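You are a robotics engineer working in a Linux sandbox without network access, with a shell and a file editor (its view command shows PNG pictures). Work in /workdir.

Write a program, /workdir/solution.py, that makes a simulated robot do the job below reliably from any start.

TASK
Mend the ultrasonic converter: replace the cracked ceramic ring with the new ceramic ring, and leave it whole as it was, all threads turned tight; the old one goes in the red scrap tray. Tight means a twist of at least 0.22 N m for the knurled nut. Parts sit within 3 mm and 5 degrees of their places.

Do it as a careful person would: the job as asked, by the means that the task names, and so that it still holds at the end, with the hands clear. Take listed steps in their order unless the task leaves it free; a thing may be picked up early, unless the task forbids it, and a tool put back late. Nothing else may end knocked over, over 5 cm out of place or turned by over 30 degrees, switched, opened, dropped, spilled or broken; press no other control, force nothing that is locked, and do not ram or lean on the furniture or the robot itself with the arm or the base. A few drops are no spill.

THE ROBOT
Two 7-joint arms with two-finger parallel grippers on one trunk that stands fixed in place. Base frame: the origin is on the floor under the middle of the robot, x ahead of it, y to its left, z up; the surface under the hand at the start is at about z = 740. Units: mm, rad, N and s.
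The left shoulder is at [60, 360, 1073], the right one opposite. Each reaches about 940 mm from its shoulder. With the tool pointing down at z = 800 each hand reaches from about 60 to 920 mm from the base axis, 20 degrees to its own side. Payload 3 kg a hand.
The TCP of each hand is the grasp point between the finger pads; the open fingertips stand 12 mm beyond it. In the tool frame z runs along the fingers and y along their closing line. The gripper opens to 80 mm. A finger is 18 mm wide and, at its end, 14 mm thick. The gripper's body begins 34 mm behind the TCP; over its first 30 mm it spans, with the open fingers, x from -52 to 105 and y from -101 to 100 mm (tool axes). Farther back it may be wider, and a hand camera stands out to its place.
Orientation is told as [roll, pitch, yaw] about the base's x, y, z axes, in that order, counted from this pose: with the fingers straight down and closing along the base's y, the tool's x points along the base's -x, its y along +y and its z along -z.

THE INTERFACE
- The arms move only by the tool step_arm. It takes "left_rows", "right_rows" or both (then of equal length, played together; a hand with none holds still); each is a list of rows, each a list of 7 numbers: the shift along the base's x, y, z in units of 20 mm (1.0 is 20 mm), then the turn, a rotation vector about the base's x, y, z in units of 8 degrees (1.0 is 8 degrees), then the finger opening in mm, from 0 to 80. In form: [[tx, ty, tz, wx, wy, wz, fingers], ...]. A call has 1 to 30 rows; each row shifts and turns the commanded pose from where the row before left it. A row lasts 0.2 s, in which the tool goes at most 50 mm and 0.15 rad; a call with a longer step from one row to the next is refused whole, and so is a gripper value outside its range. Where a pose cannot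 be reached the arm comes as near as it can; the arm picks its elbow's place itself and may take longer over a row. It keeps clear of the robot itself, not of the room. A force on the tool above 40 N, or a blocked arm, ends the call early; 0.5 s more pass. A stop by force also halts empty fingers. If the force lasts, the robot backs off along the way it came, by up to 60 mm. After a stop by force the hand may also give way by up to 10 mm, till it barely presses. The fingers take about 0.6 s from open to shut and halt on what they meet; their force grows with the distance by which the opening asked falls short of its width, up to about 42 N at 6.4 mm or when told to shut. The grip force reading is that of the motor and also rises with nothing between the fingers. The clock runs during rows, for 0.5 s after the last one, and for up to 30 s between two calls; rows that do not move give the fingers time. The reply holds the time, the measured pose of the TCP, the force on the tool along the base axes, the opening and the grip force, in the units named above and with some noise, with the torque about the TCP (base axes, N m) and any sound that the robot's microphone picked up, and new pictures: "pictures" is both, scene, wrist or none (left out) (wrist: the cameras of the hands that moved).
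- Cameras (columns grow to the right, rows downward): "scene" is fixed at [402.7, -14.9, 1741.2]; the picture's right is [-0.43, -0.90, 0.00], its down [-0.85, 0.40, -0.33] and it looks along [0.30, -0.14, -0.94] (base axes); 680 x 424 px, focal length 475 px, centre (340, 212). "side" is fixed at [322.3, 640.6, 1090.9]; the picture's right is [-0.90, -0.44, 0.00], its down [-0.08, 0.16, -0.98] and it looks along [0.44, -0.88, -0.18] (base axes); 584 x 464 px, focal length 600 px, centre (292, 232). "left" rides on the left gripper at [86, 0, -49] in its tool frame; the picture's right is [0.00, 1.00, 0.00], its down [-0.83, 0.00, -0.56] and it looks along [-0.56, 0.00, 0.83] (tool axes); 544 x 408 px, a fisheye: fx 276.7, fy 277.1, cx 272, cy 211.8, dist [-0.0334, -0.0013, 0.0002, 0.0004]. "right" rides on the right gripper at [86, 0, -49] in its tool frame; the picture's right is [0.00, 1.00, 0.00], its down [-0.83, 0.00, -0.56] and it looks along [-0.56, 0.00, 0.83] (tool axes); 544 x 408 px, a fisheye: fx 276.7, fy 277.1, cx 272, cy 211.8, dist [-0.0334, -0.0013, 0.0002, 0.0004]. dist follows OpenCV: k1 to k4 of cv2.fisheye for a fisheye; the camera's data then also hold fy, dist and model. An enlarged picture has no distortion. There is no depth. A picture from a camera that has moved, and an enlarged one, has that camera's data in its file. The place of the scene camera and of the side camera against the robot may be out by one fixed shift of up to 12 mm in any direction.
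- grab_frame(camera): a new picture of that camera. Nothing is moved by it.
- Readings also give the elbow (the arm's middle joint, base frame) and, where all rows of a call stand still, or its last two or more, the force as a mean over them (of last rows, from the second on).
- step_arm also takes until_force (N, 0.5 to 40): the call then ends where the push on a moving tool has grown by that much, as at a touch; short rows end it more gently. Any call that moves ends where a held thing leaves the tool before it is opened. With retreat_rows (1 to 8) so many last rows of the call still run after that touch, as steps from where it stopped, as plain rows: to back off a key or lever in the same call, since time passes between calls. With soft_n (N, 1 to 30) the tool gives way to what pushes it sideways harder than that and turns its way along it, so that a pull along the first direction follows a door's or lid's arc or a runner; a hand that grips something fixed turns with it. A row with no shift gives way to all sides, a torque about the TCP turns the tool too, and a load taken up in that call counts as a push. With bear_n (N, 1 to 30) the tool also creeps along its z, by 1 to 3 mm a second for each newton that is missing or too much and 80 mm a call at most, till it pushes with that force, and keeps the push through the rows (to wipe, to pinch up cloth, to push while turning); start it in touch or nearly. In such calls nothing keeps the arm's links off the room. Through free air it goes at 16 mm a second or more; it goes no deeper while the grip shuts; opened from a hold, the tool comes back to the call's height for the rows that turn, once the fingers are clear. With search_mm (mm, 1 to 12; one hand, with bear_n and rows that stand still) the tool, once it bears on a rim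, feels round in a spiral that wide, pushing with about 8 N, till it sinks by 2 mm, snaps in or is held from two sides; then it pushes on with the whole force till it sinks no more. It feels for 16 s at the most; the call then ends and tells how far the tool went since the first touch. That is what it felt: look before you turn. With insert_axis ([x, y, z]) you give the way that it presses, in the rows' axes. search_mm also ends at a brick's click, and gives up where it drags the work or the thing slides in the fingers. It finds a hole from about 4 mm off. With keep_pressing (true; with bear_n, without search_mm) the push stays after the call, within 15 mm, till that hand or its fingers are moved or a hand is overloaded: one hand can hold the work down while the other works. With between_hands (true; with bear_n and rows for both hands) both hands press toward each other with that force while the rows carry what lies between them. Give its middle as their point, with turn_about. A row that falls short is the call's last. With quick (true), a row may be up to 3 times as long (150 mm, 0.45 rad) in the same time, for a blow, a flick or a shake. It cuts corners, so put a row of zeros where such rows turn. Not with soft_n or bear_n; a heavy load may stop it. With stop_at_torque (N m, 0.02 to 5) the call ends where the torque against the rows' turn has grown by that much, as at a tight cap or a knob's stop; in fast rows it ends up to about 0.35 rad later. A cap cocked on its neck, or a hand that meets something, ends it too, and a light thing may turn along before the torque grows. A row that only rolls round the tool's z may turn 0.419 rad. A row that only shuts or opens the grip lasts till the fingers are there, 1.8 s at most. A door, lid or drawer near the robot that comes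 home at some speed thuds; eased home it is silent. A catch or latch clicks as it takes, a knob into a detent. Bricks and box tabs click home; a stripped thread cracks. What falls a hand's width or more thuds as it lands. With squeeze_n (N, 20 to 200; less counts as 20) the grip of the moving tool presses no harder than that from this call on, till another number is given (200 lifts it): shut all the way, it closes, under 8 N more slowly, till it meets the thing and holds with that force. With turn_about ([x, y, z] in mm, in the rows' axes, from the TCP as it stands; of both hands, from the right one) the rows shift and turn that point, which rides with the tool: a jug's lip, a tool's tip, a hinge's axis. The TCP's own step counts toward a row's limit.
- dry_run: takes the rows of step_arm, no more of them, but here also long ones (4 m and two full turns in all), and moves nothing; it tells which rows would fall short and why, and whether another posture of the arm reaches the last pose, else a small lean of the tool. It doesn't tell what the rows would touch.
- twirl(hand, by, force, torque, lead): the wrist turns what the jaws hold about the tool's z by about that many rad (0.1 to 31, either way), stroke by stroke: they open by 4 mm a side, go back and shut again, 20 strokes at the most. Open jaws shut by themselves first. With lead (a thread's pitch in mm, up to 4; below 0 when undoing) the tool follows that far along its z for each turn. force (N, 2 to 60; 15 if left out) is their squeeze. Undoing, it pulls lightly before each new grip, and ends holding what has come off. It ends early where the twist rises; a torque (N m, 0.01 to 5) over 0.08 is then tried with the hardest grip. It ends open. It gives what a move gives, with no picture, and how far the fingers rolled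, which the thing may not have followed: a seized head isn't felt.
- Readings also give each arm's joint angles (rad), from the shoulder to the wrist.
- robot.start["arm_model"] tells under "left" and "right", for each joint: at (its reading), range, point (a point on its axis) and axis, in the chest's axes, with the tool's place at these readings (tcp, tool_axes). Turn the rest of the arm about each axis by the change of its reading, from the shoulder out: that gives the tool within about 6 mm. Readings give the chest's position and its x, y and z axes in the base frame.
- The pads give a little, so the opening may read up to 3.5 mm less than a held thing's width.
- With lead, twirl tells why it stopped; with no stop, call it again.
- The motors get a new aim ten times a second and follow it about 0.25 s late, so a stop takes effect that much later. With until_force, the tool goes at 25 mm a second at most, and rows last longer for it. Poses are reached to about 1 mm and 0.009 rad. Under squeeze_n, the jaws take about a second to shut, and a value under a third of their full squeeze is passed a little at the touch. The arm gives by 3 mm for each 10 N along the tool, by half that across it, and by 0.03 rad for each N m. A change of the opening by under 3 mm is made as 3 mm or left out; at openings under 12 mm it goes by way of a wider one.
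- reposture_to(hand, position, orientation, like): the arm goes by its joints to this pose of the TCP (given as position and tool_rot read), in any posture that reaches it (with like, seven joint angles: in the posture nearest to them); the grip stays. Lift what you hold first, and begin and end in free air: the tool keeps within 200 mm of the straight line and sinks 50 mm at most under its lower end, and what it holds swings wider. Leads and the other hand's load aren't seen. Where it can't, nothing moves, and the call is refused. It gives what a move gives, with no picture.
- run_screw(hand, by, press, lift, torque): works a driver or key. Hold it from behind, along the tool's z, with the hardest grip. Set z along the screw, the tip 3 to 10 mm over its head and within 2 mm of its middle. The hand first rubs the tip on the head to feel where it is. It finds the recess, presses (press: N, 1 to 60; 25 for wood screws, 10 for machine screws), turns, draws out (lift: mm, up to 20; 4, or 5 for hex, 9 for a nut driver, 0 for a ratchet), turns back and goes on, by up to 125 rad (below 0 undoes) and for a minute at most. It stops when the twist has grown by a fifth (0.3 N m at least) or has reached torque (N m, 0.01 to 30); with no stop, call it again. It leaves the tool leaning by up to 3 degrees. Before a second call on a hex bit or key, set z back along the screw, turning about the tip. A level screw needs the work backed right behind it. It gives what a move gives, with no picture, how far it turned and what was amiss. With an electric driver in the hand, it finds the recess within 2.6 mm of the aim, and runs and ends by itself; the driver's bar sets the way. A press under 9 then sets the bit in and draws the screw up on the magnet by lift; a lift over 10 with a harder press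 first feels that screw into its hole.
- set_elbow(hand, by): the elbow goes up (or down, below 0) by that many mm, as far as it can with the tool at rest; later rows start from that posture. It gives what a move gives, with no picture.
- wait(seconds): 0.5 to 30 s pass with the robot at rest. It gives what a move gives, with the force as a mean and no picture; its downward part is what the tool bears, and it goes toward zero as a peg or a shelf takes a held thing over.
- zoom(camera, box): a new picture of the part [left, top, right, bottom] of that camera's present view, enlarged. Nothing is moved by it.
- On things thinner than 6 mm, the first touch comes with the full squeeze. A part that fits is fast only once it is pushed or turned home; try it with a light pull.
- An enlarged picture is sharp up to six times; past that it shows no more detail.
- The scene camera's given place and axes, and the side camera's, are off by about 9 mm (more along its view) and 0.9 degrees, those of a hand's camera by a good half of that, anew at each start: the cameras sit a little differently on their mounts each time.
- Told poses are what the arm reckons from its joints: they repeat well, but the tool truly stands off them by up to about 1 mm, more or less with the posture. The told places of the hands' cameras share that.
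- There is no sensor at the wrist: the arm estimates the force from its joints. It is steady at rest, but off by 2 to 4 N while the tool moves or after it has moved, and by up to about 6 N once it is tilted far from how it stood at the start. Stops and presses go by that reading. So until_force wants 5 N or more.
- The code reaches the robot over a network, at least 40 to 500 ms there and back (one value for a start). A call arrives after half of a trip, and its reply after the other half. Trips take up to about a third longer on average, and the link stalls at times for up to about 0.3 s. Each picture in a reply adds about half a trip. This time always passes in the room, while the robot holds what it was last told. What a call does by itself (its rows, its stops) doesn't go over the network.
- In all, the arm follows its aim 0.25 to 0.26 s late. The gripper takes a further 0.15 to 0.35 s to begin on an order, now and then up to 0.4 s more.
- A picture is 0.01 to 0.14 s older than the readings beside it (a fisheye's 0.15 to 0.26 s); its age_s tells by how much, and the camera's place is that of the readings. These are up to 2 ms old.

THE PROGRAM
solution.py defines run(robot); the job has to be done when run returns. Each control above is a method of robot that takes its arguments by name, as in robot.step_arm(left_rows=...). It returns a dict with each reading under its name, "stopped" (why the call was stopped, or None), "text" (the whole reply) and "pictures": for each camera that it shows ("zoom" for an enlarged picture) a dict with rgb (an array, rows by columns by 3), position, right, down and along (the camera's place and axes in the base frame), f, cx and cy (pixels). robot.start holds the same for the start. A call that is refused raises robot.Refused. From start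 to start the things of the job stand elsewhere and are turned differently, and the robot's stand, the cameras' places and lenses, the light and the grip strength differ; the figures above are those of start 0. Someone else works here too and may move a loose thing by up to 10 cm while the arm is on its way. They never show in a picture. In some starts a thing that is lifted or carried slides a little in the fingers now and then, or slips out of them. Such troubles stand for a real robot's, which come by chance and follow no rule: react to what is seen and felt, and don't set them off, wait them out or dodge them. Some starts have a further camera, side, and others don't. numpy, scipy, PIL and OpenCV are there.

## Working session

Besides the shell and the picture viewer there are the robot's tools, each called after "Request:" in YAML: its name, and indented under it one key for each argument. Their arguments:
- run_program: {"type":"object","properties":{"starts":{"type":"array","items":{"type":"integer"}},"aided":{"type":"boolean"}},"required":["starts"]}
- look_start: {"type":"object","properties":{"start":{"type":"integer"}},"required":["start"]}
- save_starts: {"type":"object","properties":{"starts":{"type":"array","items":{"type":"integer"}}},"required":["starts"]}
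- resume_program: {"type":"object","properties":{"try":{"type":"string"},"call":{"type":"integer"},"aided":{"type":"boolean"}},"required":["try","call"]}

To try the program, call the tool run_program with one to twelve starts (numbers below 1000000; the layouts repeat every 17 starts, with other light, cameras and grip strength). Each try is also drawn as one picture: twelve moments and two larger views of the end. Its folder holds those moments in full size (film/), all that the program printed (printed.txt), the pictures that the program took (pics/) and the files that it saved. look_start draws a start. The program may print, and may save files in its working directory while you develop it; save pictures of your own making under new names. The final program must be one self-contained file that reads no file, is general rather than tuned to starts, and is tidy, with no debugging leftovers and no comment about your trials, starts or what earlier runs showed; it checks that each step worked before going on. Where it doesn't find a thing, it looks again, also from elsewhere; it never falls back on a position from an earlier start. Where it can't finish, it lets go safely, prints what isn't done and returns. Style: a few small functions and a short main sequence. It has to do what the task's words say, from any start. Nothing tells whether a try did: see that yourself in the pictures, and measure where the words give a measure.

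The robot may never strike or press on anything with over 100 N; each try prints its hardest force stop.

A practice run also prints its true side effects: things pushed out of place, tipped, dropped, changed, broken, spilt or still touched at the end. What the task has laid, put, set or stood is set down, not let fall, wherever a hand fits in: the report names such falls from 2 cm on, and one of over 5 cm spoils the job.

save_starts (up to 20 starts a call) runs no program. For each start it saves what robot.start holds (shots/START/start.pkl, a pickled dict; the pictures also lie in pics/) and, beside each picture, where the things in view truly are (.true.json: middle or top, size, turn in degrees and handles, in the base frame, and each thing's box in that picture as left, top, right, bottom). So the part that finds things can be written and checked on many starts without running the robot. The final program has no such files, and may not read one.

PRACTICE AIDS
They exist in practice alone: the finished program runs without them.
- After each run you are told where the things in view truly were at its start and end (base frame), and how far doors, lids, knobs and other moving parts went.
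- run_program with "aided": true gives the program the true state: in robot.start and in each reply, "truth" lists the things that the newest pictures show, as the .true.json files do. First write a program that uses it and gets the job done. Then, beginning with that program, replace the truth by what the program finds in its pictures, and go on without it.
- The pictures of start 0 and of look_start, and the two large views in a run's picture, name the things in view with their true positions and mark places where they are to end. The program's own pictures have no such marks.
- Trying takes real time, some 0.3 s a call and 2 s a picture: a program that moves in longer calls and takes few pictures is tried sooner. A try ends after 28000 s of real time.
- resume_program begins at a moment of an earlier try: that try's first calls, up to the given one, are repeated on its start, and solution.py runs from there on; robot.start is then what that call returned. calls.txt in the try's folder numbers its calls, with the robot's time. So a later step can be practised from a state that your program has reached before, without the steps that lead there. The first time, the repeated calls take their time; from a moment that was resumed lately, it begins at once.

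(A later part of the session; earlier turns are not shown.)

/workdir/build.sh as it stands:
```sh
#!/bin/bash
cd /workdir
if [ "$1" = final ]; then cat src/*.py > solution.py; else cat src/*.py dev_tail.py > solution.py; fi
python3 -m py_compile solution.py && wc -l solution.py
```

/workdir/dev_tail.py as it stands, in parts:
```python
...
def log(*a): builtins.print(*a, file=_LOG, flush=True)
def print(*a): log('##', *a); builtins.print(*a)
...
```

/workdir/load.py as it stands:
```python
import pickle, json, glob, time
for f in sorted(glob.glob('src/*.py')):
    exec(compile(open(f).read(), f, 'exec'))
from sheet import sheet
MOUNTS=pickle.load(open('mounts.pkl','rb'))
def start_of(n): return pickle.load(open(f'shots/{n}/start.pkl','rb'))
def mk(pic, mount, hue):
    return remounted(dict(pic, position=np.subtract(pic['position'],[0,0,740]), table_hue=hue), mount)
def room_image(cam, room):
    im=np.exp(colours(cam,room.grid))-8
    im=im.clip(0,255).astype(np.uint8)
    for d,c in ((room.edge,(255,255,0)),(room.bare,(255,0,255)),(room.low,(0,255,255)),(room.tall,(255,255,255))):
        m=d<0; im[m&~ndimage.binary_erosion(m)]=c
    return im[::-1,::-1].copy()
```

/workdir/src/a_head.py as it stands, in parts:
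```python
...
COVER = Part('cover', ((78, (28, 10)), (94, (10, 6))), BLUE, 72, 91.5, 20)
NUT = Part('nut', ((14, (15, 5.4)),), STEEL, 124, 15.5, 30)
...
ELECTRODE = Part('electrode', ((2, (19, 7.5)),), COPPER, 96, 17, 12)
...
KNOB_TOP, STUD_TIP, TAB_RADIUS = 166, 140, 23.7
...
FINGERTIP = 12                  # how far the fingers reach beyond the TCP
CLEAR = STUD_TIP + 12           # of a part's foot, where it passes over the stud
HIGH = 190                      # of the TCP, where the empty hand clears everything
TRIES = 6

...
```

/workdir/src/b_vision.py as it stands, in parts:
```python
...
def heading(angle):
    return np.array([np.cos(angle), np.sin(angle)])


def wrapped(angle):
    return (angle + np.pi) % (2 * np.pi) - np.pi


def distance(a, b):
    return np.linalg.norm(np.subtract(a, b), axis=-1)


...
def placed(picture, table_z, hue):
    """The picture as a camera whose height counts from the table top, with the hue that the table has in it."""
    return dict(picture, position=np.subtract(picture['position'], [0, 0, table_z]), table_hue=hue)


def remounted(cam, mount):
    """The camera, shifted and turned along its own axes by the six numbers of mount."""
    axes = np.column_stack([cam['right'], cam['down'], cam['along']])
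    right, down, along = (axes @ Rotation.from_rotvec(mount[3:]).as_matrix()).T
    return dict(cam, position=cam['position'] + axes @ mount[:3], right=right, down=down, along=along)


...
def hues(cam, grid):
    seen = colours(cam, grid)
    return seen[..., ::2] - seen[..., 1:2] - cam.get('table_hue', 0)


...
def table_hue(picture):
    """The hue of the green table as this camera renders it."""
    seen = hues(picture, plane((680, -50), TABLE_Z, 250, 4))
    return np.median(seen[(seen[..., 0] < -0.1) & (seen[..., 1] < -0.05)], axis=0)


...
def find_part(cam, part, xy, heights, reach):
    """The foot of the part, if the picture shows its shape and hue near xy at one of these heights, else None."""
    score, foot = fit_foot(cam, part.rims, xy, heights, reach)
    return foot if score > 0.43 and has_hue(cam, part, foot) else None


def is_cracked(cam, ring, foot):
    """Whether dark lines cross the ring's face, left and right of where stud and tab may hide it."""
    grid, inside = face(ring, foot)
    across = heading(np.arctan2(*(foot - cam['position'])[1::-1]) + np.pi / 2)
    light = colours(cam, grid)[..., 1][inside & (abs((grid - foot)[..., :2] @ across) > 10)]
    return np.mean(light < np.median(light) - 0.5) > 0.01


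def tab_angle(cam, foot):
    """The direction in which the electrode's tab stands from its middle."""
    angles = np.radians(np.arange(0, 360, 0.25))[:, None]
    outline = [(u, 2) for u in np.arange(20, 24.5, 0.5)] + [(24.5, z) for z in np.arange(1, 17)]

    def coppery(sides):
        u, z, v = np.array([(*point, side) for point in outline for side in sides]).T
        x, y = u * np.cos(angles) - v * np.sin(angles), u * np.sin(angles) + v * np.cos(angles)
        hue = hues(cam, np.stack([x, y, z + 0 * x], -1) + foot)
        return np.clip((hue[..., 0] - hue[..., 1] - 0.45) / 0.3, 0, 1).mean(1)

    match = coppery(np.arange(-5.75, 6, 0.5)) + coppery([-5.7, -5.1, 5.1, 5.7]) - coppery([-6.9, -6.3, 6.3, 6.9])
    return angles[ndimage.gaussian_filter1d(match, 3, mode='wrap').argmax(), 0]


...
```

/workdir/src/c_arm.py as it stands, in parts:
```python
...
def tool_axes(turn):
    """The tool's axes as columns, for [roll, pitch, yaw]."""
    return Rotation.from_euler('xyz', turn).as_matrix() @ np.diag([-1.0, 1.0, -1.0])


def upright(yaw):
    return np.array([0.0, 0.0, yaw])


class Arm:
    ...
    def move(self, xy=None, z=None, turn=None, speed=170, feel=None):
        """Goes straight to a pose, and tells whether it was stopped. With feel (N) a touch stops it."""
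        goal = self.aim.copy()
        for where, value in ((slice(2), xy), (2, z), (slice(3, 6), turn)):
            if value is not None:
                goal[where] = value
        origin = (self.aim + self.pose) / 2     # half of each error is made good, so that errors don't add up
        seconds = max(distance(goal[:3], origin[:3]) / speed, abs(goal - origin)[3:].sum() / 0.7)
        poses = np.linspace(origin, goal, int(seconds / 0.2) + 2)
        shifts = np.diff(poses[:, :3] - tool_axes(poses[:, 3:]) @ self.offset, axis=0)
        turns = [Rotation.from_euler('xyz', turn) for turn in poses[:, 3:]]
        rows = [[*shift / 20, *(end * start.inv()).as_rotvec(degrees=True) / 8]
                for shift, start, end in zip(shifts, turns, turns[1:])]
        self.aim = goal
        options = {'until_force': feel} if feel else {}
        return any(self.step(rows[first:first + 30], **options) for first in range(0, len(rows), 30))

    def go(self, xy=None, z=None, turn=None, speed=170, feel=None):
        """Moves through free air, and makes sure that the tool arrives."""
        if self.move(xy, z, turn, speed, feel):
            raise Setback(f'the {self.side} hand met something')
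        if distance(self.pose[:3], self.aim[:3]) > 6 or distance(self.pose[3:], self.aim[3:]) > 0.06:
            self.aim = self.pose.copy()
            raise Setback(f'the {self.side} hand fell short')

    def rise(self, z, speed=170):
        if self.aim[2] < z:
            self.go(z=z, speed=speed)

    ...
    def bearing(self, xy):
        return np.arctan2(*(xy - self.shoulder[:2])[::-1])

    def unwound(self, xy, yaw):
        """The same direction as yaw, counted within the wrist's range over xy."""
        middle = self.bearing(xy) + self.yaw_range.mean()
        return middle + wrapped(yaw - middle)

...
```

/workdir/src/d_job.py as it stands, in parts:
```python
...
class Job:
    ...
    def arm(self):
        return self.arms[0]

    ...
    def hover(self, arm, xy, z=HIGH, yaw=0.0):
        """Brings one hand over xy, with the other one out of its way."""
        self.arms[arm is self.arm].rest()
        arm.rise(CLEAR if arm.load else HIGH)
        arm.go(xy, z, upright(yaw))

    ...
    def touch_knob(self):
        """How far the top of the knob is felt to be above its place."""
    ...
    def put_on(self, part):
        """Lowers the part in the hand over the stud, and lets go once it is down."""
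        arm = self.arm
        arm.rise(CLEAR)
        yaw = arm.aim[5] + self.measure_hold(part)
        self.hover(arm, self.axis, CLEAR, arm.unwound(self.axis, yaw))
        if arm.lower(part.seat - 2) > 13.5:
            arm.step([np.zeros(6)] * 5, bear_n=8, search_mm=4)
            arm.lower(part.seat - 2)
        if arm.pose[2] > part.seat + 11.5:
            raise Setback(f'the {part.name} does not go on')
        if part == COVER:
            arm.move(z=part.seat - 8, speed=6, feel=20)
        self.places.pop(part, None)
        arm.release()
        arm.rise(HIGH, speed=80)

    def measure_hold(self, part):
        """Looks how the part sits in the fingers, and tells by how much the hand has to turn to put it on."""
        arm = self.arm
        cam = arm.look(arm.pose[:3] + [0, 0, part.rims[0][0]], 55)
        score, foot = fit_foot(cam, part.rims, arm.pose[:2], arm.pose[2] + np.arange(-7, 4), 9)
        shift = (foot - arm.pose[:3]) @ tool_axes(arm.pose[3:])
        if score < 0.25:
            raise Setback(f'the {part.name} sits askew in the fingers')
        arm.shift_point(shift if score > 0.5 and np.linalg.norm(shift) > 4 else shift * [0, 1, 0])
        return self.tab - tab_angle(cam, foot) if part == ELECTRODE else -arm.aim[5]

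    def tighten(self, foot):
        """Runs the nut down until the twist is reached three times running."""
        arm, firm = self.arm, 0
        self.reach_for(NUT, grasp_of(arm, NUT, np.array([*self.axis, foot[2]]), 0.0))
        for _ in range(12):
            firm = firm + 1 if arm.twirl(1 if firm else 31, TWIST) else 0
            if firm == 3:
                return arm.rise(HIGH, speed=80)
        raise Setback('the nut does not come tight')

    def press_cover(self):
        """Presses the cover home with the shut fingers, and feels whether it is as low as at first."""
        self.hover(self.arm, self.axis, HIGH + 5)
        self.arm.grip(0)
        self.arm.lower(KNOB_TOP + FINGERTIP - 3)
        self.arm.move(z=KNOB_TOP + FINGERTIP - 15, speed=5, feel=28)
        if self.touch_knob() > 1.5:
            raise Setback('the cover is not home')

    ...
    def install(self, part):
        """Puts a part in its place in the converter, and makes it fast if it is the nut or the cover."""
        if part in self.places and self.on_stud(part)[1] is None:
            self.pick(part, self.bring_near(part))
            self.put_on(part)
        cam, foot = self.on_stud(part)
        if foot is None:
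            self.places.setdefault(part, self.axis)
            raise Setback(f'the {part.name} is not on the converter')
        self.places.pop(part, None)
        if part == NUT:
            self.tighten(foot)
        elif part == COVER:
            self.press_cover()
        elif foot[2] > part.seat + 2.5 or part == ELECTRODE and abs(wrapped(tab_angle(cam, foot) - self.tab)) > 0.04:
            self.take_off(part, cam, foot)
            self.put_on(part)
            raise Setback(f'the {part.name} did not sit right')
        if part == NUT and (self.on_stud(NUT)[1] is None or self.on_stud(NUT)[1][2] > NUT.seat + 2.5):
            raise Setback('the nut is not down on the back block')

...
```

```bash
cd /workdir && sed -n 700,822p runs/023_start11/log.txt | grep -v "true\|zoom$" | cut -c1-250
```

```text
       392 t=779 r step_ 5x->46 {'until_force': 5} p=[610.1, -282.9, 15.9] r=[0.0, -0.1, 0.2] F=[-0.1, -0.4, 2.8] w=47.6/0.1   
       393 t=781 r step_ 1x->0  p=[610.1, -283.0, 15.8] r=[0.0, -0.1, 0.2] F=[0.0, -0.5, 2.9] w=29.2/39.6   
       394 t=782 r step_ 2x->0  p=[610.0, -283.3, 30.6] r=[0.0, 0.0, 0.2] F=[-0.6, 0.7, 1.3] w=29.2/40.1   
>> put_on nut
       395 t=783 r step_ 5x->0  p=[609.7, -283.1, 167.4] r=[0.0, 0.0, 0.2] F=[-0.6, 1.4, 0.9] w=29.2/39.9   
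>>> measure_hold nut
       396 t=784 r step_ 1x->0 {'pictures': 'wrist'} p=[610.3, -282.9, 167.9] r=[0.0, -0.1, 0.2] F=[-1.0, 1.9, 1.1] w=29.2/39.9   
==== fit_foot ((14, (15, 5.4))) [610.4, -282.9] -> (0.84, [610.8, -283.8, 152.1]) 0.2s
=== measure_hold -> -0.0 
       398 t=787 r step_ 9x->0  p=[770.5, -61.4, 167.6] r=[-0.1, 0.1, 0.1] F=[-1.4, -0.7, 2.5] w=29.2/40.1   
       399 t=788 r step_ 4x->0 {'until_force': 8} p=[770.8, -61.0, 148.4] r=[-0.1, 0.1, -0.4] F=[-2.5, -0.9, 2.7] w=29.2/39.4   
       400 t=790 r step_ 5x->0 {'until_force': 5} p=[770.8, -61.0, 148.4] r=[0.0, 0.1, -0.4] F=[-2.1, -0.6, 3.0] w=29.1/39.8 stopped in row 3 (right hand): the force on the tool changed by as much as was asked; the commanded pose now l  
       401 t=791 r step_ 7x->0 {'until_force': 7} p=[770.8, -61.0, 148.4] r=[0.0, 0.1, -0.4] F=[-1.6, -0.2, 2.6] w=29.1/39.9 stopped in row 5 (right hand): the force on the tool changed by as much as was asked; the commanded pose now l  
       402 t=792 r step_ 1x->40  p=[770.8, -61.5, 148.4] r=[0.0, 0.1, -0.4] F=[-2.1, -1.4, 2.5] w=40.1/0.0   
       403 t=794 r step_ 3x->40  p=[770.5, -61.8, 189.9] r=[0.0, 0.2, -0.4] F=[-0.8, 0.7, 1.8] w=40.1/0.1   
>> on_stud nut
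       404 t=794 r step_ 1x->40  p=[770.5, -61.7, 190.4] r=[0.0, 0.1, 0.1] F=[-0.8, 0.3, 1.8] w=40.1/0.1   
       405 t=795 r step_ 1x->40 {'pictures': 'wrist'} p=[770.5, -61.7, 190.4] r=[0.0, 0.1, 0.1] F=[-0.7, 0.4, 1.8] w=40.1/0.0   
=== fit_foot ((14, (15, 5.4))) [770.6, -62.0] -> (0.78, [770.4, -61.8, 133.0]) 0.2s
== on_stud -> (., [770.4, -61.8, 133.0]) 
>> tighten [770.4, -61.8, 133.0]
>>> reach_for nut Grasp(right [770.6, -62.0, 133.0] [770.6, -62.0, 148.5] [0.0, 0.0, 0.0])
       407 t=797 r step_ 1x->46  p=[770.7, -62.5, 190.1] r=[0.0, 0.1, 0.1] F=[-1.1, 1.0, 2.6] w=46.1/0.0   
       408 t=798 r step_ 4x->46 {'until_force': 8} p=[770.6, -62.0, 173.9] r=[0.0, 0.1, 0.1] F=[-0.7, 2.9, 2.8] w=46.1/0.0   
       409 t=800 r step_ 4x->46 {'until_force': 8} p=[770.9, -61.9, 158.5] r=[0.0, 0.1, 0.1] F=[-0.3, 2.1, 2.2] w=46.1/0.1   
       410 t=801 r step_ 5x->46 {'until_force': 5} p=[770.6, -62.2, 148.6] r=[0.0, -0.3, 0.1] F=[0.2, 0.5, 2.7] w=46.1/0.1   
       411 t=869 r twirl  {'by': 31, 'force': 60, 'torque': 0.32, 'lead': np.float64(1.5)} p=[770.3, -60.7, 146.4] r=[-0.6, -0.6, -80.3] F=[-2.1, 1.3, 3.0] w=45.1/0.2  17.104 ['fingers rolled: 17.104']
       412 t=936 r twirl  {'by': 31, 'force': 60, 'torque': 0.32, 'lead': np.float64(1.5)} p=[770.0, -61.3, 144.4] r=[0.7, -0.5, -80.9] F=[-1.0, 0.7, 1.6] w=45.1/0.1  15.708 ['fingers rolled: 15.708']
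       413 t=974 r twirl  {'by': 31, 'force': 60, 'torque': 0.32, 'lead': np.float64(1.5)} p=[769.6, -61.3, 144.1] r=[-0.4, -0.4, 41.3] F=[0.6, 0.1, 2.0] w=45.2/0.0 the twist at the wrist rose to the torque asked for 4.992 ['fingers rolled: 4.992']
       414 t=987 r twirl  {'by': 1, 'force': 60, 'torque': 0.32, 'lead': np.float64(1.5)} p=[769.7, -61.3, 144.2] r=[-0.3, -0.4, 39.8] F=[-1.9, 0.8, 2.8] w=44.2/0.0 the twist at the wrist rose to the torque asked for 0.017 ['fingers rolled: 0.017']
       415 t=1000 r twirl  {'by': 1, 'force': 60, 'torque': 0.32, 'lead': np.float64(1.5)} p=[769.6, -61.3, 144.2] r=[-0.2, -0.4, 38.5] F=[-0.5, 1.8, 1.8] w=44.4/0.1 the twist at the wrist rose to the torque asked for 0.017 ['fingers rolled: 0.017']
       416 t=1001 r step_ 3x->46  p=[769.7, -61.2, 190.4] r=[-0.2, -0.4, 38.5] F=[1.1, 0.7, 1.5] w=44.4/0.0   
>> on_stud nut
       417 t=1002 r step_ 5x->46  p=[770.7, -61.7, 190.1] r=[0.0, 0.0, -0.2] F=[-1.7, -0.7, 2.0] w=44.4/0.0   
       418 t=1003 r step_ 1x->46 {'pictures': 'wrist'} p=[770.9, -61.9, 190.0] r=[0.0, 0.0, 0.1] F=[-1.4, -0.6, 1.9] w=44.4/0.0   
=== fit_foot ((14, (15, 5.4))) [770.6, -62.0] -> (0.59, [770.6, -61.9, 124.0]) 0.2s
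== on_stud -> (., [770.6, -61.9, 124.0]) 
>> on_stud nut
       420 t=1004 r step_ 1x->46  p=[770.9, -61.9, 190.0] r=[0.0, 0.0, 0.1] F=[-1.4, -0.6, 1.8] w=44.4/0.1   
       421 t=1005 r step_ 1x->46 {'pictures': 'wrist'} p=[770.9, -61.9, 190.0] r=[0.0, 0.0, 0.1] F=[-1.4, -0.6, 1.9] w=44.4/0.0   
=== fit_foot ((14, (15, 5.4))) [770.6, -62.0] -> (0.59, [770.5, -62.0, 124.0]) 0.2s
== on_stud -> (., [770.5, -62.0, 124.0]) 
> install cover
>> on_stud cover
       423 t=1006 r step_ 1x->46  p=[770.9, -61.9, 190.0] r=[0.0, 0.0, 0.1] F=[-1.4, -0.6, 1.9] w=44.4/0.0   
       424 t=1007 r step_ 1x->46 {'pictures': 'wrist'} p=[770.9, -61.9, 190.0] r=[0.0, 0.0, 0.1] F=[-1.4, -0.6, 1.9] w=44.4/0.2   
=== fit_foot ((78, (28, 10)), (94, (10, 6))) [770.6, -62.0] -> (0.09, [767.8, -64.7, 92.0]) 1.0s
== on_stud -> (., None) 
>> bring_near cover
>>> locate cover
       426 t=1010 r step_ 5x->46  p=[609.3, -63.7, 220.5] r=[0.0, -0.1, 0.0] F=[-0.5, -0.3, 1.6] w=44.4/0.1   
       427 t=1011 r step_ 1x->46 {'pictures': 'wrist'} p=[609.3, -63.7, 220.4] r=[0.0, 0.0, 0.1] F=[0.0, -0.4, 2.1] w=44.4/0.1   
==== spot_parts cover -> ([609.7, -63.5]) 0.3s
       428 t=1012 r step_ 1x->46 {'pictures': 'wrist'} p=[609.3, -63.7, 220.3] r=[0.0, 0.0, 0.1] F=[0.0, -0.3, 2.0] w=44.4/0.1   
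==== fit_foot ((78, (28, 10)), (94, (10, 6))) [609.7, -63.5] -> (0.74, [609.8, -63.0, 0.0]) 0.1s
=== locate -> ([609.8, -63.0, 0.0], 0.0, .) 
=== plan_grasp (right, left) cover -> Grasp(right [609.8, -63.0, 0.0] [609.8, -63.0, 91.5] [0.0, 0.0, 0.0]) 0.1s
== bring_near -> Grasp(right [609.8, -63.0, 0.0] [609.8, -63.0, 91.5] [0.0, 0.0, 0.0]) 
>> pick cover Grasp(right [609.8, -63.0, 0.0] [609.8, -63.0, 91.5] [0.0, 0.0, 0.0])
       430 t=1014 r step_ 1x->46  p=[609.7, -63.0, 190.3] r=[0.0, 0.0, 0.1] F=[-1.1, 1.3, -1.0] w=44.4/0.0   
       431 t=1015 r step_ 1x->36  p=[609.5, -63.0, 190.5] r=[0.0, 0.0, 0.1] F=[-1.1, 1.2, -0.6] w=36.4/0.1   
       432 t=1018 r step_ 13x->36 {'until_force': 8} p=[609.5, -62.9, 126.8] r=[0.0, 0.0, 0.1] F=[-2.1, -1.2, 1.4] w=36.4/0.0   
       433 t=1019 r step_ 1x->36 {'pictures': 'wrist'} p=[609.5, -62.8, 126.7] r=[0.0, 0.0, 0.1] F=[-2.1, -1.2, 1.3] w=36.4/0.1   
=== fit_foot ((78, (28, 10)), (94, (10, 6))) [609.8, -63.0] -> (0.6, [609.8, -63.2, 0.0]) 0.1s
>>> reach_for cover Grasp(right [609.8, -63.2, 0.0] [609.8, -63.2, 91.5] [0.0, 0.0, 0.0])
       435 t=1020 r step_ 1x->36  p=[609.5, -62.8, 126.8] r=[0.0, 0.0, 0.1] F=[-2.0, -1.2, 1.3] w=36.4/0.0   
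       436 t=1022 r step_ 3x->36 {'until_force': 8} p=[610.3, -63.6, 116.5] r=[0.0, 0.0, 0.1] F=[-1.0, -1.5, 1.4] w=36.4/0.1   
       437 t=1023 r step_ 3x->36 {'until_force': 8} p=[610.3, -63.5, 101.7] r=[0.0, 0.0, -0.4] F=[-2.4, -2.0, 1.2] w=36.4/0.0   
       438 t=1024 r step_ 5x->36 {'until_force': 5} p=[610.5, -63.6, 92.2] r=[0.0, 0.0, 0.1] F=[-2.2, -0.5, 1.9] w=36.4/0.1   
       439 t=1026 r step_ 1x->0  p=[610.4, -63.5, 92.2] r=[0.0, 0.0, 0.1] F=[-2.0, -0.2, 1.8] w=19.2/40.4   
       440 t=1026 r step_ 2x->0  p=[609.8, -63.3, 107.0] r=[0.0, 0.1, 0.1] F=[-1.4, 1.6, 2.2] w=19.2/40.1   
>> put_on cover
       441 t=1028 r step_ 5x->0  p=[609.6, -63.5, 243.8] r=[0.0, 0.1, 0.1] F=[2.5, 0.7, -1.0] w=19.2/39.8   
>>> measure_hold cover
       442 t=1029 r step_ 1x->0 {'pictures': 'wrist'} p=[609.6, -63.1, 244.1] r=[0.0, 0.0, 0.1] F=[2.2, 0.5, -0.3] w=19.2/39.9   
==== fit_foot ((78, (28, 10)), (94, (10, 6))) [609.0, -63.1] -> (0.52, [608.5, -64.2, 152.9]) 0.4s
=== measure_hold -> -0.0 
       444 t=1031 r step_ 5x->0  p=[771.6, -61.2, 243.8] r=[0.0, -0.1, -0.3] F=[1.2, 0.3, 2.1] w=19.2/39.7   
       445 t=1035 r step_ 15x->0 {'until_force': 8} p=[771.5, -61.3, 171.6] r=[0.0, -0.2, -0.3] F=[-0.2, 0.4, 2.1] w=19.2/40.1   
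       446 t=1036 r step_ 5x->0 {'until_force': 5} p=[771.3, -61.4, 165.1] r=[-0.1, -0.2, 0.2] F=[-0.5, -1.7, 4.3] w=19.2/39.7 stopped in row 5 (right hand): the force on the tool changed by as much as was asked; the commanded pose now l  
       447 t=1038 r step_ 2x->0 {'until_force': 7} p=[771.4, -61.2, 165.0] r=[-0.2, -0.2, 0.2] F=[-1.5, -1.9, 8.5] w=19.2/40.0   
       448 t=1040 r step_ 7x->0 {'until_force': 20} p=[771.9, -60.4, 164.9] r=[-0.1, -0.4, 0.2] F=[-2.6, -3.4, 18.5] w=19.2/40.0   
       449 t=1041 r step_ 1x->30  p=[771.7, -60.4, 165.3] r=[-0.2, -0.5, 0.2] F=[-0.8, -1.7, 3.6] w=30.3/0.0   
       450 t=1042 r step_ 2x->30  p=[771.0, -61.3, 183.0] r=[-0.2, 0.1, 0.2] F=[0.4, 1.1, 2.1] w=30.3/0.0   
## Setback: the right hand fell short
       451 t=1043 r step_ 1x->30  p=[771.4, -61.5, 190.9] r=[-0.2, 0.0, 0.2] F=[-0.8, 0.2, 2.7] w=30.3/0.1   
> install cover
>> on_stud cover
       452 t=1044 r step_ 1x->30  p=[770.5, -61.9, 190.0] r=[0.3, 0.1, -0.3] F=[0.0, 0.2, 2.1] w=30.3/0.1   
       453 t=1045 r step_ 1x->30 {'pictures': 'wrist'} p=[770.6, -61.8, 190.3] r=[0.3, 0.1, -0.3] F=[0.0, 0.2, 2.0] w=30.3/0.1   
=== fit_foot ((78, (28, 10)), (94, (10, 6))) [770.6, -62.0] -> (0.67, [769.7, -61.8, 74.0]) 1.0s
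== on_stud -> (., [769.7, -61.8, 74.0]) 
>> press_cover
       455 t=1047 r step_ 1x->30  p=[770.2, -62.1, 195.9] r=[0.3, 0.1, -0.3] F=[0.7, -0.1, 1.4] w=30.3/0.0   
       456 t=1048 r step_ 1x->0  p=[770.1, -62.1, 195.8] r=[0.3, 0.1, -0.3] F=[0.7, 0.0, 1.6] w=0.0/29.3   
       457 t=1049 r step_ 3x->0 {'until_force': 8} p=[770.9, -61.9, 185.3] r=[0.2, 0.1, 0.2] F=[0.2, 1.5, 2.4] w=0.0/30.1   
       458 t=1051 r step_ 5x->0 {'until_force': 5} p=[770.9, -62.1, 179.6] r=[-0.2, 0.0, 0.2] F=[0.6, 0.6, 3.2] w=0.0/30.0 stopped in row 5 (right hand): the force on the tool changed by as much as was asked; the commanded pose now l  
       459 t=1052 r step_ 3x->0 {'until_force': 7} p=[771.3, -61.9, 179.5] r=[-0.2, -0.1, 0.2] F=[-0.1, 0.3, 8.8] w=0.0/30.2   
       460 t=1056 r step_ 15x->0 {'until_force': 28} p=[771.4, -62.2, 178.3] r=[-0.1, -0.2, 0.2] F=[-8.5, -3.4, 29.4] w=0.0/29.8   ['heard: snap']
>>> touch_knob
       461 t=1056 r step_ 1x->0  p=[770.5, -62.3, 180.0] r=[-0.3, 0.1, 0.2] F=[0.2, 0.3, 2.2] w=0.0/29.8   
## Setback: the right hand fell short
       462 t=1058 r step_ 1x->12  p=[770.1, -62.2, 181.0] r=[-0.2, 0.0, 0.2] F=[-0.1, -0.2, 2.8] w=12.1/0.2   
       463 t=1058 r step_ 1x->12  p=[771.0, -62.4, 189.8] r=[-0.2, 0.1, 0.2] F=[0.8, -0.4, 2.0] w=12.1/0.2   
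> install cover
```

```bash
cd /workdir && python3 - <<'E'
import re,glob
for d in sorted(glob.glob('runs/023_start*')):
    L=open(d+'/log.txt').read().split('\n')
    top='';out=[]
    for i,l in enumerate(L):
        if l.startswith('> '): top=l[2:22]
        if re.match(r'>+ set_down',l):
            tgt=[float(x) for x in re.search(r'\[(.*?)\]',l).group(1).split(',')]
            z=None;ff=None
            for x in L[i+1:i+30]:
                if 'until_force' in x and ff is None: z=re.search(r'p=\[(.*?)\]',x).group(1).split(',')[2]
                if 'fit_foot' in x and ff is None:
                    ff=[float(v) for v in re.findall(r'\[(.*?)\]',x)[-1].split(',')]; break
                if x.startswith('> ') : break
            if ff: out.append('%s z%s d(%.0f,%.0f)'%(top.split()[-1][:5],z,ff[0]-tgt[0],ff[1]-tgt[1]))
    print(d[-7:],' | '.join(out))
E
grep -l -i "slid" runs/*/printed.txt runs/*/calls.txt 2>/dev/null | head; ls runs/023_start4; head -c 600 runs/023_start4/calls.txt
```

```text
_start1 find_ z 14.8 d(-0,-2)
start10 find_ z 17.9 d(0,1) | cover z 91.2 d(-0,-2) | nut z 18.1 d(0,-1) | block z 17.4 d(0,-0) | ring z 14.7 d(0,-1) | elect z 16.4 d(1,-0) | ring z 21.7 d(-0,-0)
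start11 find_ z 14.9 d(0,-1) | cover z 91.5 d(-1,-1) | nut z 16.5 d(-1,-0) | block z 17.4 d(0,-0) | ring z 14.8 d(-1,-1) | elect z 17.1 d(0,-1) | ring z 22.3 d(-2,-1)
start12 cover z 92.4 d(-1,1) | nut z 16.1 d(-0,1) | block z 17.9 d(-0,0) | ring z 15.5 d(0,1) | elect z 17.8 d(0,-0) | ring z 21.9 d(1,1)
start13 cover z 91.3 d(1,-0) | nut z 18.4 d(0,-1) | block z 18.1 d(0,1) | ring z 15.6 d(1,-1) | elect z 16.8 d(2,0) | ring z 21.5 d(2,-1)
start16 cover z 92.3 d(0,0) | nut z 17.0 d(0,0) | block z 17.3 d(1,2) | ring z 16.3 d(-1,0) | elect z 17.3 d(1,-0) | ring z 21.9 d(2,1)
_start2 find_ z 17.3 d(-2,0) | cover z 91.4 d(-0,-1) | nut z 19.1 d(1,-1) | block z 16.5 d(-0,0) | ring z 14.5 d(-1,-1) | elect z 17.5 d(1,-0) | ring z 21.2 d(0,-1)
_start3 find_ z 18.0 d(0,-1) | cover z 92.0 d(-0,-1) | nut z 16.0 d(-0,0) | block z 17.2 d(1,0) | ring z 14.9 d(-1,-0) | elect z 17.1 d(2,-1) | ring z 21.9 d(1,0)
_start4 find_ z 17.7 d(1,0) | cover z 92.2 d(-0,0) | nut z 16.3 d(1,-0) | block z 16.8 d(0,0) | ring z 14.8 d(-1,0) | elect z 17.3 d(2,-0) | ring z 22.1 d(-0,0)
_start6 find_ z 18.6 d(2,-1) | cover z 91.8 d(-0,-1) | nut z 17.2 d(1,-2) | block z 17.3 d(-0,-1) | ring z 15.1 d(-1,-1) | elect z 18.0 d(1,-1) | ring z 21.1 d(0,-0)
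_start7 find_ z 14.9 d(2,-2) | cover z 92.0 d(0,-1) | nut z 16.4 d(-1,-1) | ring z 14.5 d(-1,-1) | elect z 18.4 d(1,-1) | ring z 21.6 d(2,-1)
_start8 find_ z 15.1 d(1,-1) | cover z 91.1 d(-0,0) | nut z 16.8 d(-0,1) | block z 17.8 d(-0,2) | ring z 14.6 d(-1,1) | elect z 17.6 d(2,-0) | ring z 21.4 d(-1,-0)
runs/001_start0/printed.txt
calls.txt
film
film.png
log.txt
pics
printed.txt
solution.py
1 2.9 s step_arm
2 6.1 s step_arm
3 7.0 s step_arm
4 7.2 s zoom
5 8.5 s step_arm
6 9.4 s step_arm
7 9.6 s zoom
8 11.9 s step_arm
9 12.8 s step_arm
10 13.0 s zoom
11 14.3 s step_arm
12 15.2 s step_arm
13 15.4 s zoom
14 17.7 s step_arm
15 18.6 s step_arm
16 18.8 s zoom
17 21.1 s step_arm
18 22.0 s step_arm
19 22.2 s zoom
20 23.5 s step_arm
21 24.4 s step_arm
22 24.6 s zoom
23 27.9 s step_arm
24 28.7 s step_arm
25 29.0 s zoom
26 30.6 s step_arm
27 32.5 s step_arm
28 34.7 s step_arm
29 35.9 s step_arm
30 37.3 s step_arm
31 38.1 s step_arm
32 39.3 s step_arm
33 42.5 s step_arm
34 45.9 s step_arm
35
```

```bash
cd /workdir && for d in 2 3 4 6 8 11 16; do echo "== $d"; grep -o "electrode 7[0-9]*,-[0-9]* z9[0-9] y[-0-9]*[ A-Z0-9]*" runs/023_start$d/log.txt | uniq -c | tr '\n' ';'; echo; grep "tab_angle \[*(*7[67]" runs/023_start$d/log.txt | sed 's/.*-> //' | tr '\n' ' '; echo; grep -c . runs/023_start$d/log.txt; grep "twirl" runs/023_start$d/log.txt | sed 's/.*by.: \([-0-9]*\).*p=\[[^,]*,[^,]*, \([0-9.]*\)\].*w=[^ ]* /\1 z\2 /' | cut -c1-90; done; grep -n "snap" runs/023_start*/log.txt | cut -c1-190
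```

```text
== 2
      8 electrode 767,-60 z96 y180 ;      1 electrode 768,-61 z96 y-179 ;      3 electrode 768,-61 z96 y-178 ;     18 electrode 768,-60 z96 y-180 ;
3.15 0.1s 3.22 0.2s 3.15 0.2s 
1002
-20 z143.4  -16.581 ['fingers rolled: -16.581']
-20 z146.0  -12.566 ['fingers rolled: -12.566']
-20 z149.0  -12.566 ['fingers rolled: -12.566']
-20 z151.9  -12.566 ['fingers rolled: -12.566']
-20 z157.5 it has come off its thread and is still held -3.142 ['fingers rolled: -3.142']
31 z144.1  17.104 ['fingers rolled: 17.104']
31 z140.3  15.708 ['fingers rolled: 15.708']
31 z139.3 the twist at the wrist rose to the torque asked for 4.992 ['fingers rolled: 4.99
1 z139.4 the twist at the wrist rose to the torque asked for 0.017 ['fingers rolled: 0.017
1 z139.4 the twist at the wrist rose to the torque asked for 0.017 ['fingers rolled: 0.017
== 3
      8 electrode 767,-10 z96 y180 ;      3 electrode 768,-10 z96 y180 ;     17 electrode 767,-10 z96 y-179 ;
3.13 0.2s 3.14 0.1s 3.16 0.1s 
910
-20 z143.7  -16.581 ['fingers rolled: -16.581']
-20 z146.8  -12.566 ['fingers rolled: -12.566']
-20 z154.7 it has come off its thread and is still held -12.392 ['fingers rolled: -12.392'
31 z145.7  17.104 ['fingers rolled: 17.104']
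31 z142.7  15.708 ['fingers rolled: 15.708']
31 z141.9 the twist at the wrist rose to the torque asked for 4.538 ['fingers rolled: 4.53
1 z141.7 the twist at the wrist rose to the torque asked for 0.017 ['fingers rolled: 0.017
1 z141.5 the twist at the wrist rose to the torque asked for 0.017 ['fingers rolled: 0.017
== 4
      2 electrode 767,-160 z96 y180 ;      6 electrode 767,-160 z96 y-180 ;      3 electrode 768,-160 z96 y180 ;      1 electrode 768,-162 z96 y-147 ;     18 electrode 773,-160 z96 y1 ;
3.14 0.1s 3.15 0.1s 3.71 0.1s 3.74 0.1s 0.55 0.2s 3.16 0.2s 
1008
-20 z143.6  -16.581 ['fingers rolled: -16.581']
-20 z146.7  -12.392 ['fingers rolled: -12.392']
-20 z149.1  -12.566 ['fingers rolled: -12.566']
31 z145.0  17.279 ['fingers rolled: 17.279']
31 z141.0  15.708 ['fingers rolled: 15.708']
31 z139.9 the twist at the wrist rose to the torque asked for 4.66 ['fingers rolled: 4.66'
1 z139.8 the twist at the wrist rose to the torque asked for 0.017 ['fingers rolled: 0.017
1 z139.7 the twist at the wrist rose to the torque asked for 0.017 ['fingers rolled: 0.017
== 6
      4 electrode 767,-60 z96 y180 ;      4 electrode 767,-61 z96 y180 ;      3 electrode 768,-61 z96 y-180 ;     19 electrode 768,-60 z96 y-180 ;
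3.14 0.1s 3.18 0.1s 3.15 0.1s 
934
-20 z144.0  -16.581 ['fingers rolled: -16.581']
-20 z147.5  -12.566 ['fingers rolled: -12.566']
-20 z155.0 it has come off its thread and is still held -9.425 ['fingers rolled: -9.425']
31 z146.4  17.104 ['fingers rolled: 17.104']
31 z142.8  15.708 ['fingers rolled: 15.708']
31 z141.6 the twist at the wrist rose to the torque asked for 4.782 ['fingers rolled: 4.78
1 z141.5 the twist at the wrist rose to the torque asked for 0.017 ['fingers rolled: 0.017
1 z141.4 the twist at the wrist rose to the torque asked for 0.017 ['fingers rolled: 0.017
== 8
      8 electrode 767,-60 z96 y180 ;      3 electrode 768,-60 z96 y180 ;      1 electrode 773,-59 z96 y4 ;      1 electrode 768,-60 z96 y177 ;      4 electrode 773,-60 z96 y-3 ;     15 electrode 773,-60 z96 y-4 ;
3.14 0.2s 3.14 0.1s 0.07 0.2s 0.1 0.1s 0.12 0.1s 3.09 0.1s 3.08 0.1s 0.0 0.2s 3.12 0.1s 
1040
-20 z144.8  -16.581 ['fingers rolled: -16.581']
-20 z147.6  -12.566 ['fingers rolled: -12.566']
-20 z155.5 it has come off its thread and is still held -9.425 ['fingers rolled: -9.425']
31 z146.7  17.104 ['fingers rolled: 17.104']
31 z145.4  15.708 ['fingers rolled: 15.708']
31 z144.6 the twist at the wrist rose to the torque asked for 4.992 ['fingers rolled: 4.99
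1 z144.7 the twist at the wrist rose to the torque asked for 0.017 ['fingers rolled: 0.017
1 z144.6 the twist at the wrist rose to the torque asked for 0.017 ['fingers rolled: 0.017
== 11
      8 electrode 767,-60 z96 y180 ;      3 electrode 768,-61 z96 y-180 ;     18 electrode 768,-60 z96 y-180 ;
3.13 0.1s 3.18 0.1s 3.15 0.1s 
903
-20 z143.1  -16.581 ['fingers rolled: -16.581']
-20 z146.0  -12.566 ['fingers rolled: -12.566']
-20 z149.0  -12.566 ['fingers rolled: -12.566']
31 z146.4  17.104 ['fingers rolled: 17.104']
31 z144.4  15.708 ['fingers rolled: 15.708']
31 z144.1 the twist at the wrist rose to the torque asked for 4.992 ['fingers rolled: 4.99
1 z144.2 the twist at the wrist rose to the torque asked for 0.017 ['fingers rolled: 0.017
1 z144.2 the twist at the wrist rose to the torque asked for 0.017 ['fingers rolled: 0.017
== 16
      8 electrode 767,-60 z96 y180 ;      4 electrode 768,-60 z96 y180 ;     21 electrode 768,-61 z96 y180 ;
3.14 0.1s 3.13 0.1s 3.14 0.1s 
919
-20 z144.3  -16.581 ['fingers rolled: -16.581']
-20 z147.3  -12.566 ['fingers rolled: -12.566']
-20 z155.3 it has come off its thread and is still held -9.425 ['fingers rolled: -9.425']
31 z144.4  17.104 ['fingers rolled: 17.104']
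31 z139.7  15.708 ['fingers rolled: 15.708']
31 z138.9 the twist at the wrist rose to the torque asked for 4.66 ['fingers rolled: 4.66'
1 z138.9 the twist at the wrist rose to the torque asked for 0.0 ['fingers rolled: 0.0']
1 z138.8 the twist at the wrist rose to the torque asked for 0.017 ['fingers rolled: 0.017
runs/023_start11/log.txt:816:       460 t=1056 r step_ 15x->0 {'until_force': 28} p=[771.4, -62.2, 178.3] r=[-0.1, -0.2, 0.2] F=[-8.5, -3.4, 29.4] w=0.0/29.8   ['heard: snap']
runs/023_start16/log.txt:852:       477 t=1060 r step_ 14x->0 {'until_force': 28} p=[769.5, -59.7, 178.9] r=[0.1, -0.4, 0.0] F=[-5.7, -4.0, 26.1] w=0.0/26.7   ['heard: snap']
runs/023_start2/log.txt:883:       505 t=1396 r step_ 7x->0 {'until_force': 20} p=[769.3, -59.4, 162.6] r=[-0.1, -0.4, 0.2] F=[-7.1, -2.8, 10.5] w=19.4/42.1   ['heard: snap']
runs/023_start3/log.txt:823:       462 t=1030 r step_ 17x->0 {'until_force': 28} p=[768.9, -10.9, 178.3] r=[0.2, -0.2, -0.1] F=[-7.3, -5.6, 23.2] w=0.0/33.3   ['heard: snap']
runs/023_start4/log.txt:886:       492 t=1136 r step_ 7x->0 {'until_force': 20} p=[771.1, -159.9, 163.9] r=[0.1, -0.4, -0.1] F=[-6.5, -3.6, 13.6] w=19.0/43.0   ['heard: snap']
runs/023_start6/log.txt:811:       454 t=1069 r step_ 7x->0 {'until_force': 20} p=[771.0, -60.1, 163.5] r=[0.0, -0.3, -0.2] F=[-6.4, -2.6, 14.7] w=19.2/39.2   ['heard: snap']
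runs/023_start8/log.txt:917:       508 t=1170 r step_ 7x->0 {'until_force': 20} p=[770.9, -59.7, 163.8] r=[0.0, -0.3, 0.1] F=[-6.4, -2.2, 15.3] w=19.2/44.1   ['heard: snap']
```

```bash
cd /workdir && cat runs/023_start8/pics/$(ls runs/023_start8/pics | grep zoom.json | sed -n 30p); grep -n "fit_mount\|touch_knob ->" runs/023_start8/log.txt | head; cat sheet.py; ls
```

```text
{"position": [525.6, -309.3, 1009.1], "right": [-0.002, 1.0, -0.0016], "down": [0.8305, 0.0025, 0.557], "along": [0.557, -0.0002, -0.8305], "f": 1268.4, "cx": 261.3, "cy": 676.1, "age_s": 0.199}39:=== fit_mount (., ., ., ., ., ., ., .) [772.0, -48.0] -> ([-1.495, 4.922, -12.79, -0.004, -0.003, -0.007], [770.386, -59.571], 0.12) 0.2s
48:== touch_knob -> 0.2 
50:=== fit_mount (., ., ., ., ., ., ., .) [772.0, -48.0] -> ([-1.488, 5.024, -12.97, -0.004, -0.003, -0.006], [770.387, -59.576], 0.12) 0.3s
89:=== fit_mount (., ., ., ., ., ., ., .) [770.4, -59.6] -> ([-5.967, 4.857, -2.846, 0.006, 0.0, -0.001], [771.258, -58.945], 0.1) 0.2s
import sys
from PIL import Image, ImageDraw
def sheet(files, out, cols=3, w=None, labels=None):
    ims=[Image.open(f).convert('RGB') if isinstance(f,str) else Image.fromarray(f) for f in files]
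    W=w or max(i.width for i in ims)
    ims=[i.resize((W,int(i.height*W/i.width)), Image.LANCZOS) for i in ims]
    H=max(i.height for i in ims)
    rows=(len(ims)+cols-1)//cols
    S=Image.new('RGB',(W*cols,H*rows))
    d=ImageDraw.Draw(S)
    for k,i in enumerate(ims):
        S.paste(i,((k%cols)*W,(k//cols)*H))
        lab = labels[k] if labels else (files[k][-34:] if isinstance(files[k],str) else str(k))
        d.text(((k%cols)*W+3,(k//cols)*H+3),lab,fill=(255,255,0))
    S.save(out)
if __name__=='__main__':
    sheet(sys.argv[4:], sys.argv[1], int(sys.argv[2]), int(sys.argv[3]) or None)
__pycache__
build.sh
dev_tail.py
exp.py
exp2.py
lib0.py
load.py
mounts.pkl
pics
runs
sheet.py
shots
solution.py
src
start0
summ.py
t1.py
t10.py
t2.py
t3.py
t4.py
t5.py
t6.py
t7.py
t8.py
t9.py
top.py
v
vis0.py
```

```bash
cd /workdir && cat >> load.py <<'E'

import re, os
from PIL import Image
def run_setup(d):
    """mount of the right hand, table z, hue, axis of a run"""
    L=open(d+'/log.txt').read()
    m=re.findall(r'fit_mount .*?-> \((\[.*?\]), (\[.*?\])',L)
    tz=float(re.search(r'touch_knob -> ([-0-9.]+)',L).group(1))
    hue=table_hue(raw_pic(d+'/pics/000_right'))
    return np.array(eval(m[1][0])), 740+tz, hue, np.array(eval(m[1][1]))
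def raw_pic(stem):
    p=json.load(open(stem+'.json'))
    p={k:(np.array(v) if isinstance(v,list) else v) for k,v in p.items()}
    p['rgb']=np.array(Image.open(stem+'.png').convert('RGB'))
    return p
def run_pics(d,kind='zoom'):
    mount,tz,hue,axis=run_setup(d)
    for f in sorted(glob.glob(d+f'/pics/*_{kind}.png')):
        p=raw_pic(f[:-4])
        yield f, remounted(placed(p,tz,hue),mount)
E
cat > t11.py <<'E'
exec(open('load.py').read())
import sys
def tab_match(cam, foot):
    angles = np.radians(np.arange(0, 360, 0.25))[:, None]
    outline = [(u, 2) for u in np.arange(20, 24.5, 0.5)] + [(24.5, z) for z in np.arange(1, 17)]
    def coppery(sides):
        u, z, v = np.array([(*point, side) for point in outline for side in sides]).T
        x, y = u * np.cos(angles) - v * np.sin(angles), u * np.sin(angles) + v * np.cos(angles)
        hue = hues(cam, np.stack([x, y, z + 0 * x], -1) + foot)
        return np.clip((hue[..., 0] - hue[..., 1] - 0.45) / 0.3, 0, 1).mean(1)
    match = coppery(np.arange(-5.75, 6, 0.5)) + coppery([-5.7, -5.1, 5.1, 5.7]) - coppery([-6.9, -6.3, 6.3, 6.9])
    m=ndimage.gaussian_filter1d(match, 3, mode='wrap')
    return round(np.degrees(angles[m.argmax(),0]),1), round(m.max(),2)
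for s in sys.argv[1:]:
    d='runs/023_start'+s
    axis=run_setup(d)[3]
    out=[]
    for f,cam in run_pics(d):
        if distance(cam['position'],[axis[0]-86,axis[1],239])<22 and cam['along'][0]>0.5:
            foot=find_part(cam,ELECTRODE,axis,[95,96,97],3)
            if foot is not None: out.append((f[-12:-9],)+tab_match(cam,foot)+tab_match(cam,np.array([*axis,96])))
    print(s,out)
E
python3 t11.py 2 4 6 8 11 16 3
```

```text
2 [('305', np.float64(182.8), np.float32(1.68), np.float64(184.5), np.float32(1.59)), ('420', np.float64(180.2), np.float32(1.71), np.float64(178.2), np.float32(1.67)), ('423', np.float64(180.0), np.float32(1.64), np.float64(178.2), np.float32(1.63))]
4 [('244', np.float64(180.0), np.float32(1.55), np.float64(180.5), np.float32(1.51)), ('382', np.float64(212.5), np.float32(1.23), np.float64(214.2), np.float32(1.2)), ('404', np.float64(181.2), np.float32(0.21), np.float64(181.2), np.float32(0.17)), ('407', np.float64(181.2), np.float32(0.21), np.float64(181.2), np.float32(0.17))]
6 [('245', np.float64(180.5), np.float32(1.67), np.float64(182.5), np.float32(1.54)), ('364', np.float64(180.2), np.float32(1.74), np.float64(179.5), np.float32(1.51)), ('367', np.float64(180.2), np.float32(1.75), np.float64(179.8), np.float32(1.53))]
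8 [('242', np.float64(179.5), np.float32(1.56), np.float64(179.8), np.float32(1.43)), ('358', np.float64(3.7), np.float32(0.46), np.float64(5.8), np.float32(0.46)), ('380', np.float64(177.2), np.float32(1.66), np.float64(176.2), np.float32(1.48)), ('402', np.float64(179.0), np.float32(0.13), np.float64(176.5), np.float32(0.09)), ('405', np.float64(179.8), np.float32(0.13), np.float64(170.2), np.float32(0.07))]
11 [('241', np.float64(180.2), np.float32(1.64), np.float64(182.2), np.float32(1.59)), ('356', np.float64(180.2), np.float32(1.62), np.float64(178.8), np.float32(1.64)), ('359', np.float64(180.2), np.float32(1.61), np.float64(179.2), np.float32(1.63))]
16 [('243', np.float64(180.0), np.float32(1.68), np.float64(179.5), np.float32(1.4)), ('359', np.float64(179.8), np.float32(1.7), np.float64(180.0), np.float32(1.47)), ('362', np.float64(179.8), np.float32(1.7), np.float64(180.5), np.float32(1.51))]
3 [('240', np.float64(180.0), np.float32(1.59), np.float64(179.5), np.float32(1.36)), ('356', np.float64(181.0), np.float32(1.59), np.float64(179.0), np.float32(1.61)), ('359', np.float64(181.0), np.float32(1.59), np.float64(179.0), np.float32(1.61))]
```

```bash
cd /workdir && python3 - <<'E'
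import re
def sub(path, old, new):
    s=open(path).read()
    assert s.count(old)==1, (path, old, s.count(old))
    open(path,'w').write(s.replace(old,new))
sub('src/b_vision.py','''    """The direction in which the electrode's tab stands from its middle."""''','''    """The direction in which the electrode's tab stands from its middle. If none shows, the stud hides it."""''')
sub('src/b_vision.py','''    return angles[ndimage.gaussian_filter1d(match, 3, mode='wrap').argmax(), 0]
''','''    match = ndimage.gaussian_filter1d(match, 3, mode='wrap')
    return angles[match.argmax(), 0] if match.max() > 0.5 else direction(foot - cam['position'])
''')
sub('src/b_vision.py','''def wrapped(angle):''','''def direction(vector):
    return np.arctan2(vector[1], vector[0])


def wrapped(angle):''')
sub('src/b_vision.py','''heading(np.arctan2(*(foot - cam['position'])[1::-1]) + np.pi / 2)''','''heading(direction(foot - cam['position']) + np.pi / 2)''')
sub('src/c_arm.py','''return np.arctan2(*(xy - self.shoulder[:2])[::-1])''','''return direction(xy - self.shoulder[:2])''')
sub('src/c_arm.py','''        origin = (self.aim + self.pose) / 2     # half of each error is made good, so that errors don't add up
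''','''        origin = self.aim + ((self.pose - self.aim) / 2).clip(-1, 1)     # keeps small errors from adding up
''')
sub('src/d_job.py','''        arm.rise(CLEAR)
        yaw = arm.aim[5] + self.measure_hold(part)
        self.hover(arm, self.axis, CLEAR, arm.unwound(self.axis, yaw))
''','''        yaw = self.tab + np.pi * (arm.offset[0] < 0) if part == ELECTRODE else 0.0
        self.hover(arm, self.axis, CLEAR, arm.unwound(self.axis, yaw))
        if part != ELECTRODE:
            self.measure_hold(part)
            arm.go(self.axis, CLEAR)
''')
sub('src/d_job.py','''        if part == COVER:
            arm.move(z=part.seat - 8, speed=6, feel=20)
''','')
sub('src/d_job.py','''        """Looks how the part sits in the fingers, and tells by how much the hand has to turn to put it on."""''','''        """Looks whether the part has slid in the fingers, and allows for that."""''')
sub('src/d_job.py','''        return self.tab - tab_angle(cam, foot) if part == ELECTRODE else -arm.aim[5]
''','')
sub('src/d_job.py','''        for _ in range(12):
            firm = firm + 1''','''        for _ in range(12):
            arm.go(z=NUT.seat + NUT.grip + 3.5, speed=12)
            firm = firm + 1''')
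sub('src/d_job.py','''KNOB_TOP + FINGERTIP - 15, speed=5, feel=28)
        if self.touch_knob() > 1.5:''','''KNOB_TOP + FINGERTIP - 18, speed=5, feel=28)
        if self.touch_knob() > 0.9:''')
sub('src/d_job.py','''self.tab)) > 0.04:''','''self.tab)) > 0.06:''')
sub('src/a_head.py','TRIES = 6','TRIES = 8')
E
python3 - <<'E'
import os
os.chdir('/workdir')
exec(open('load.py').read())
# check of the yaw rule: tool x points along -x of the base at yaw 0
for yaw in (0,np.pi):
    tab=np.pi; foot=np.array([0,0,0.]); tcp=np.array([*(TAB_RADIUS*heading(tab)),17])
    print(yaw,(foot-tcp)@tool_axes(upright(yaw)))
E
```

```text
0 [-2.37000000e+01 -2.90241291e-15  1.70000000e+01]
3.141592653589793 [23.7  0.  17. ]
```

```bash
cd /workdir && ./build.sh
```

```text
943 solution.py
```

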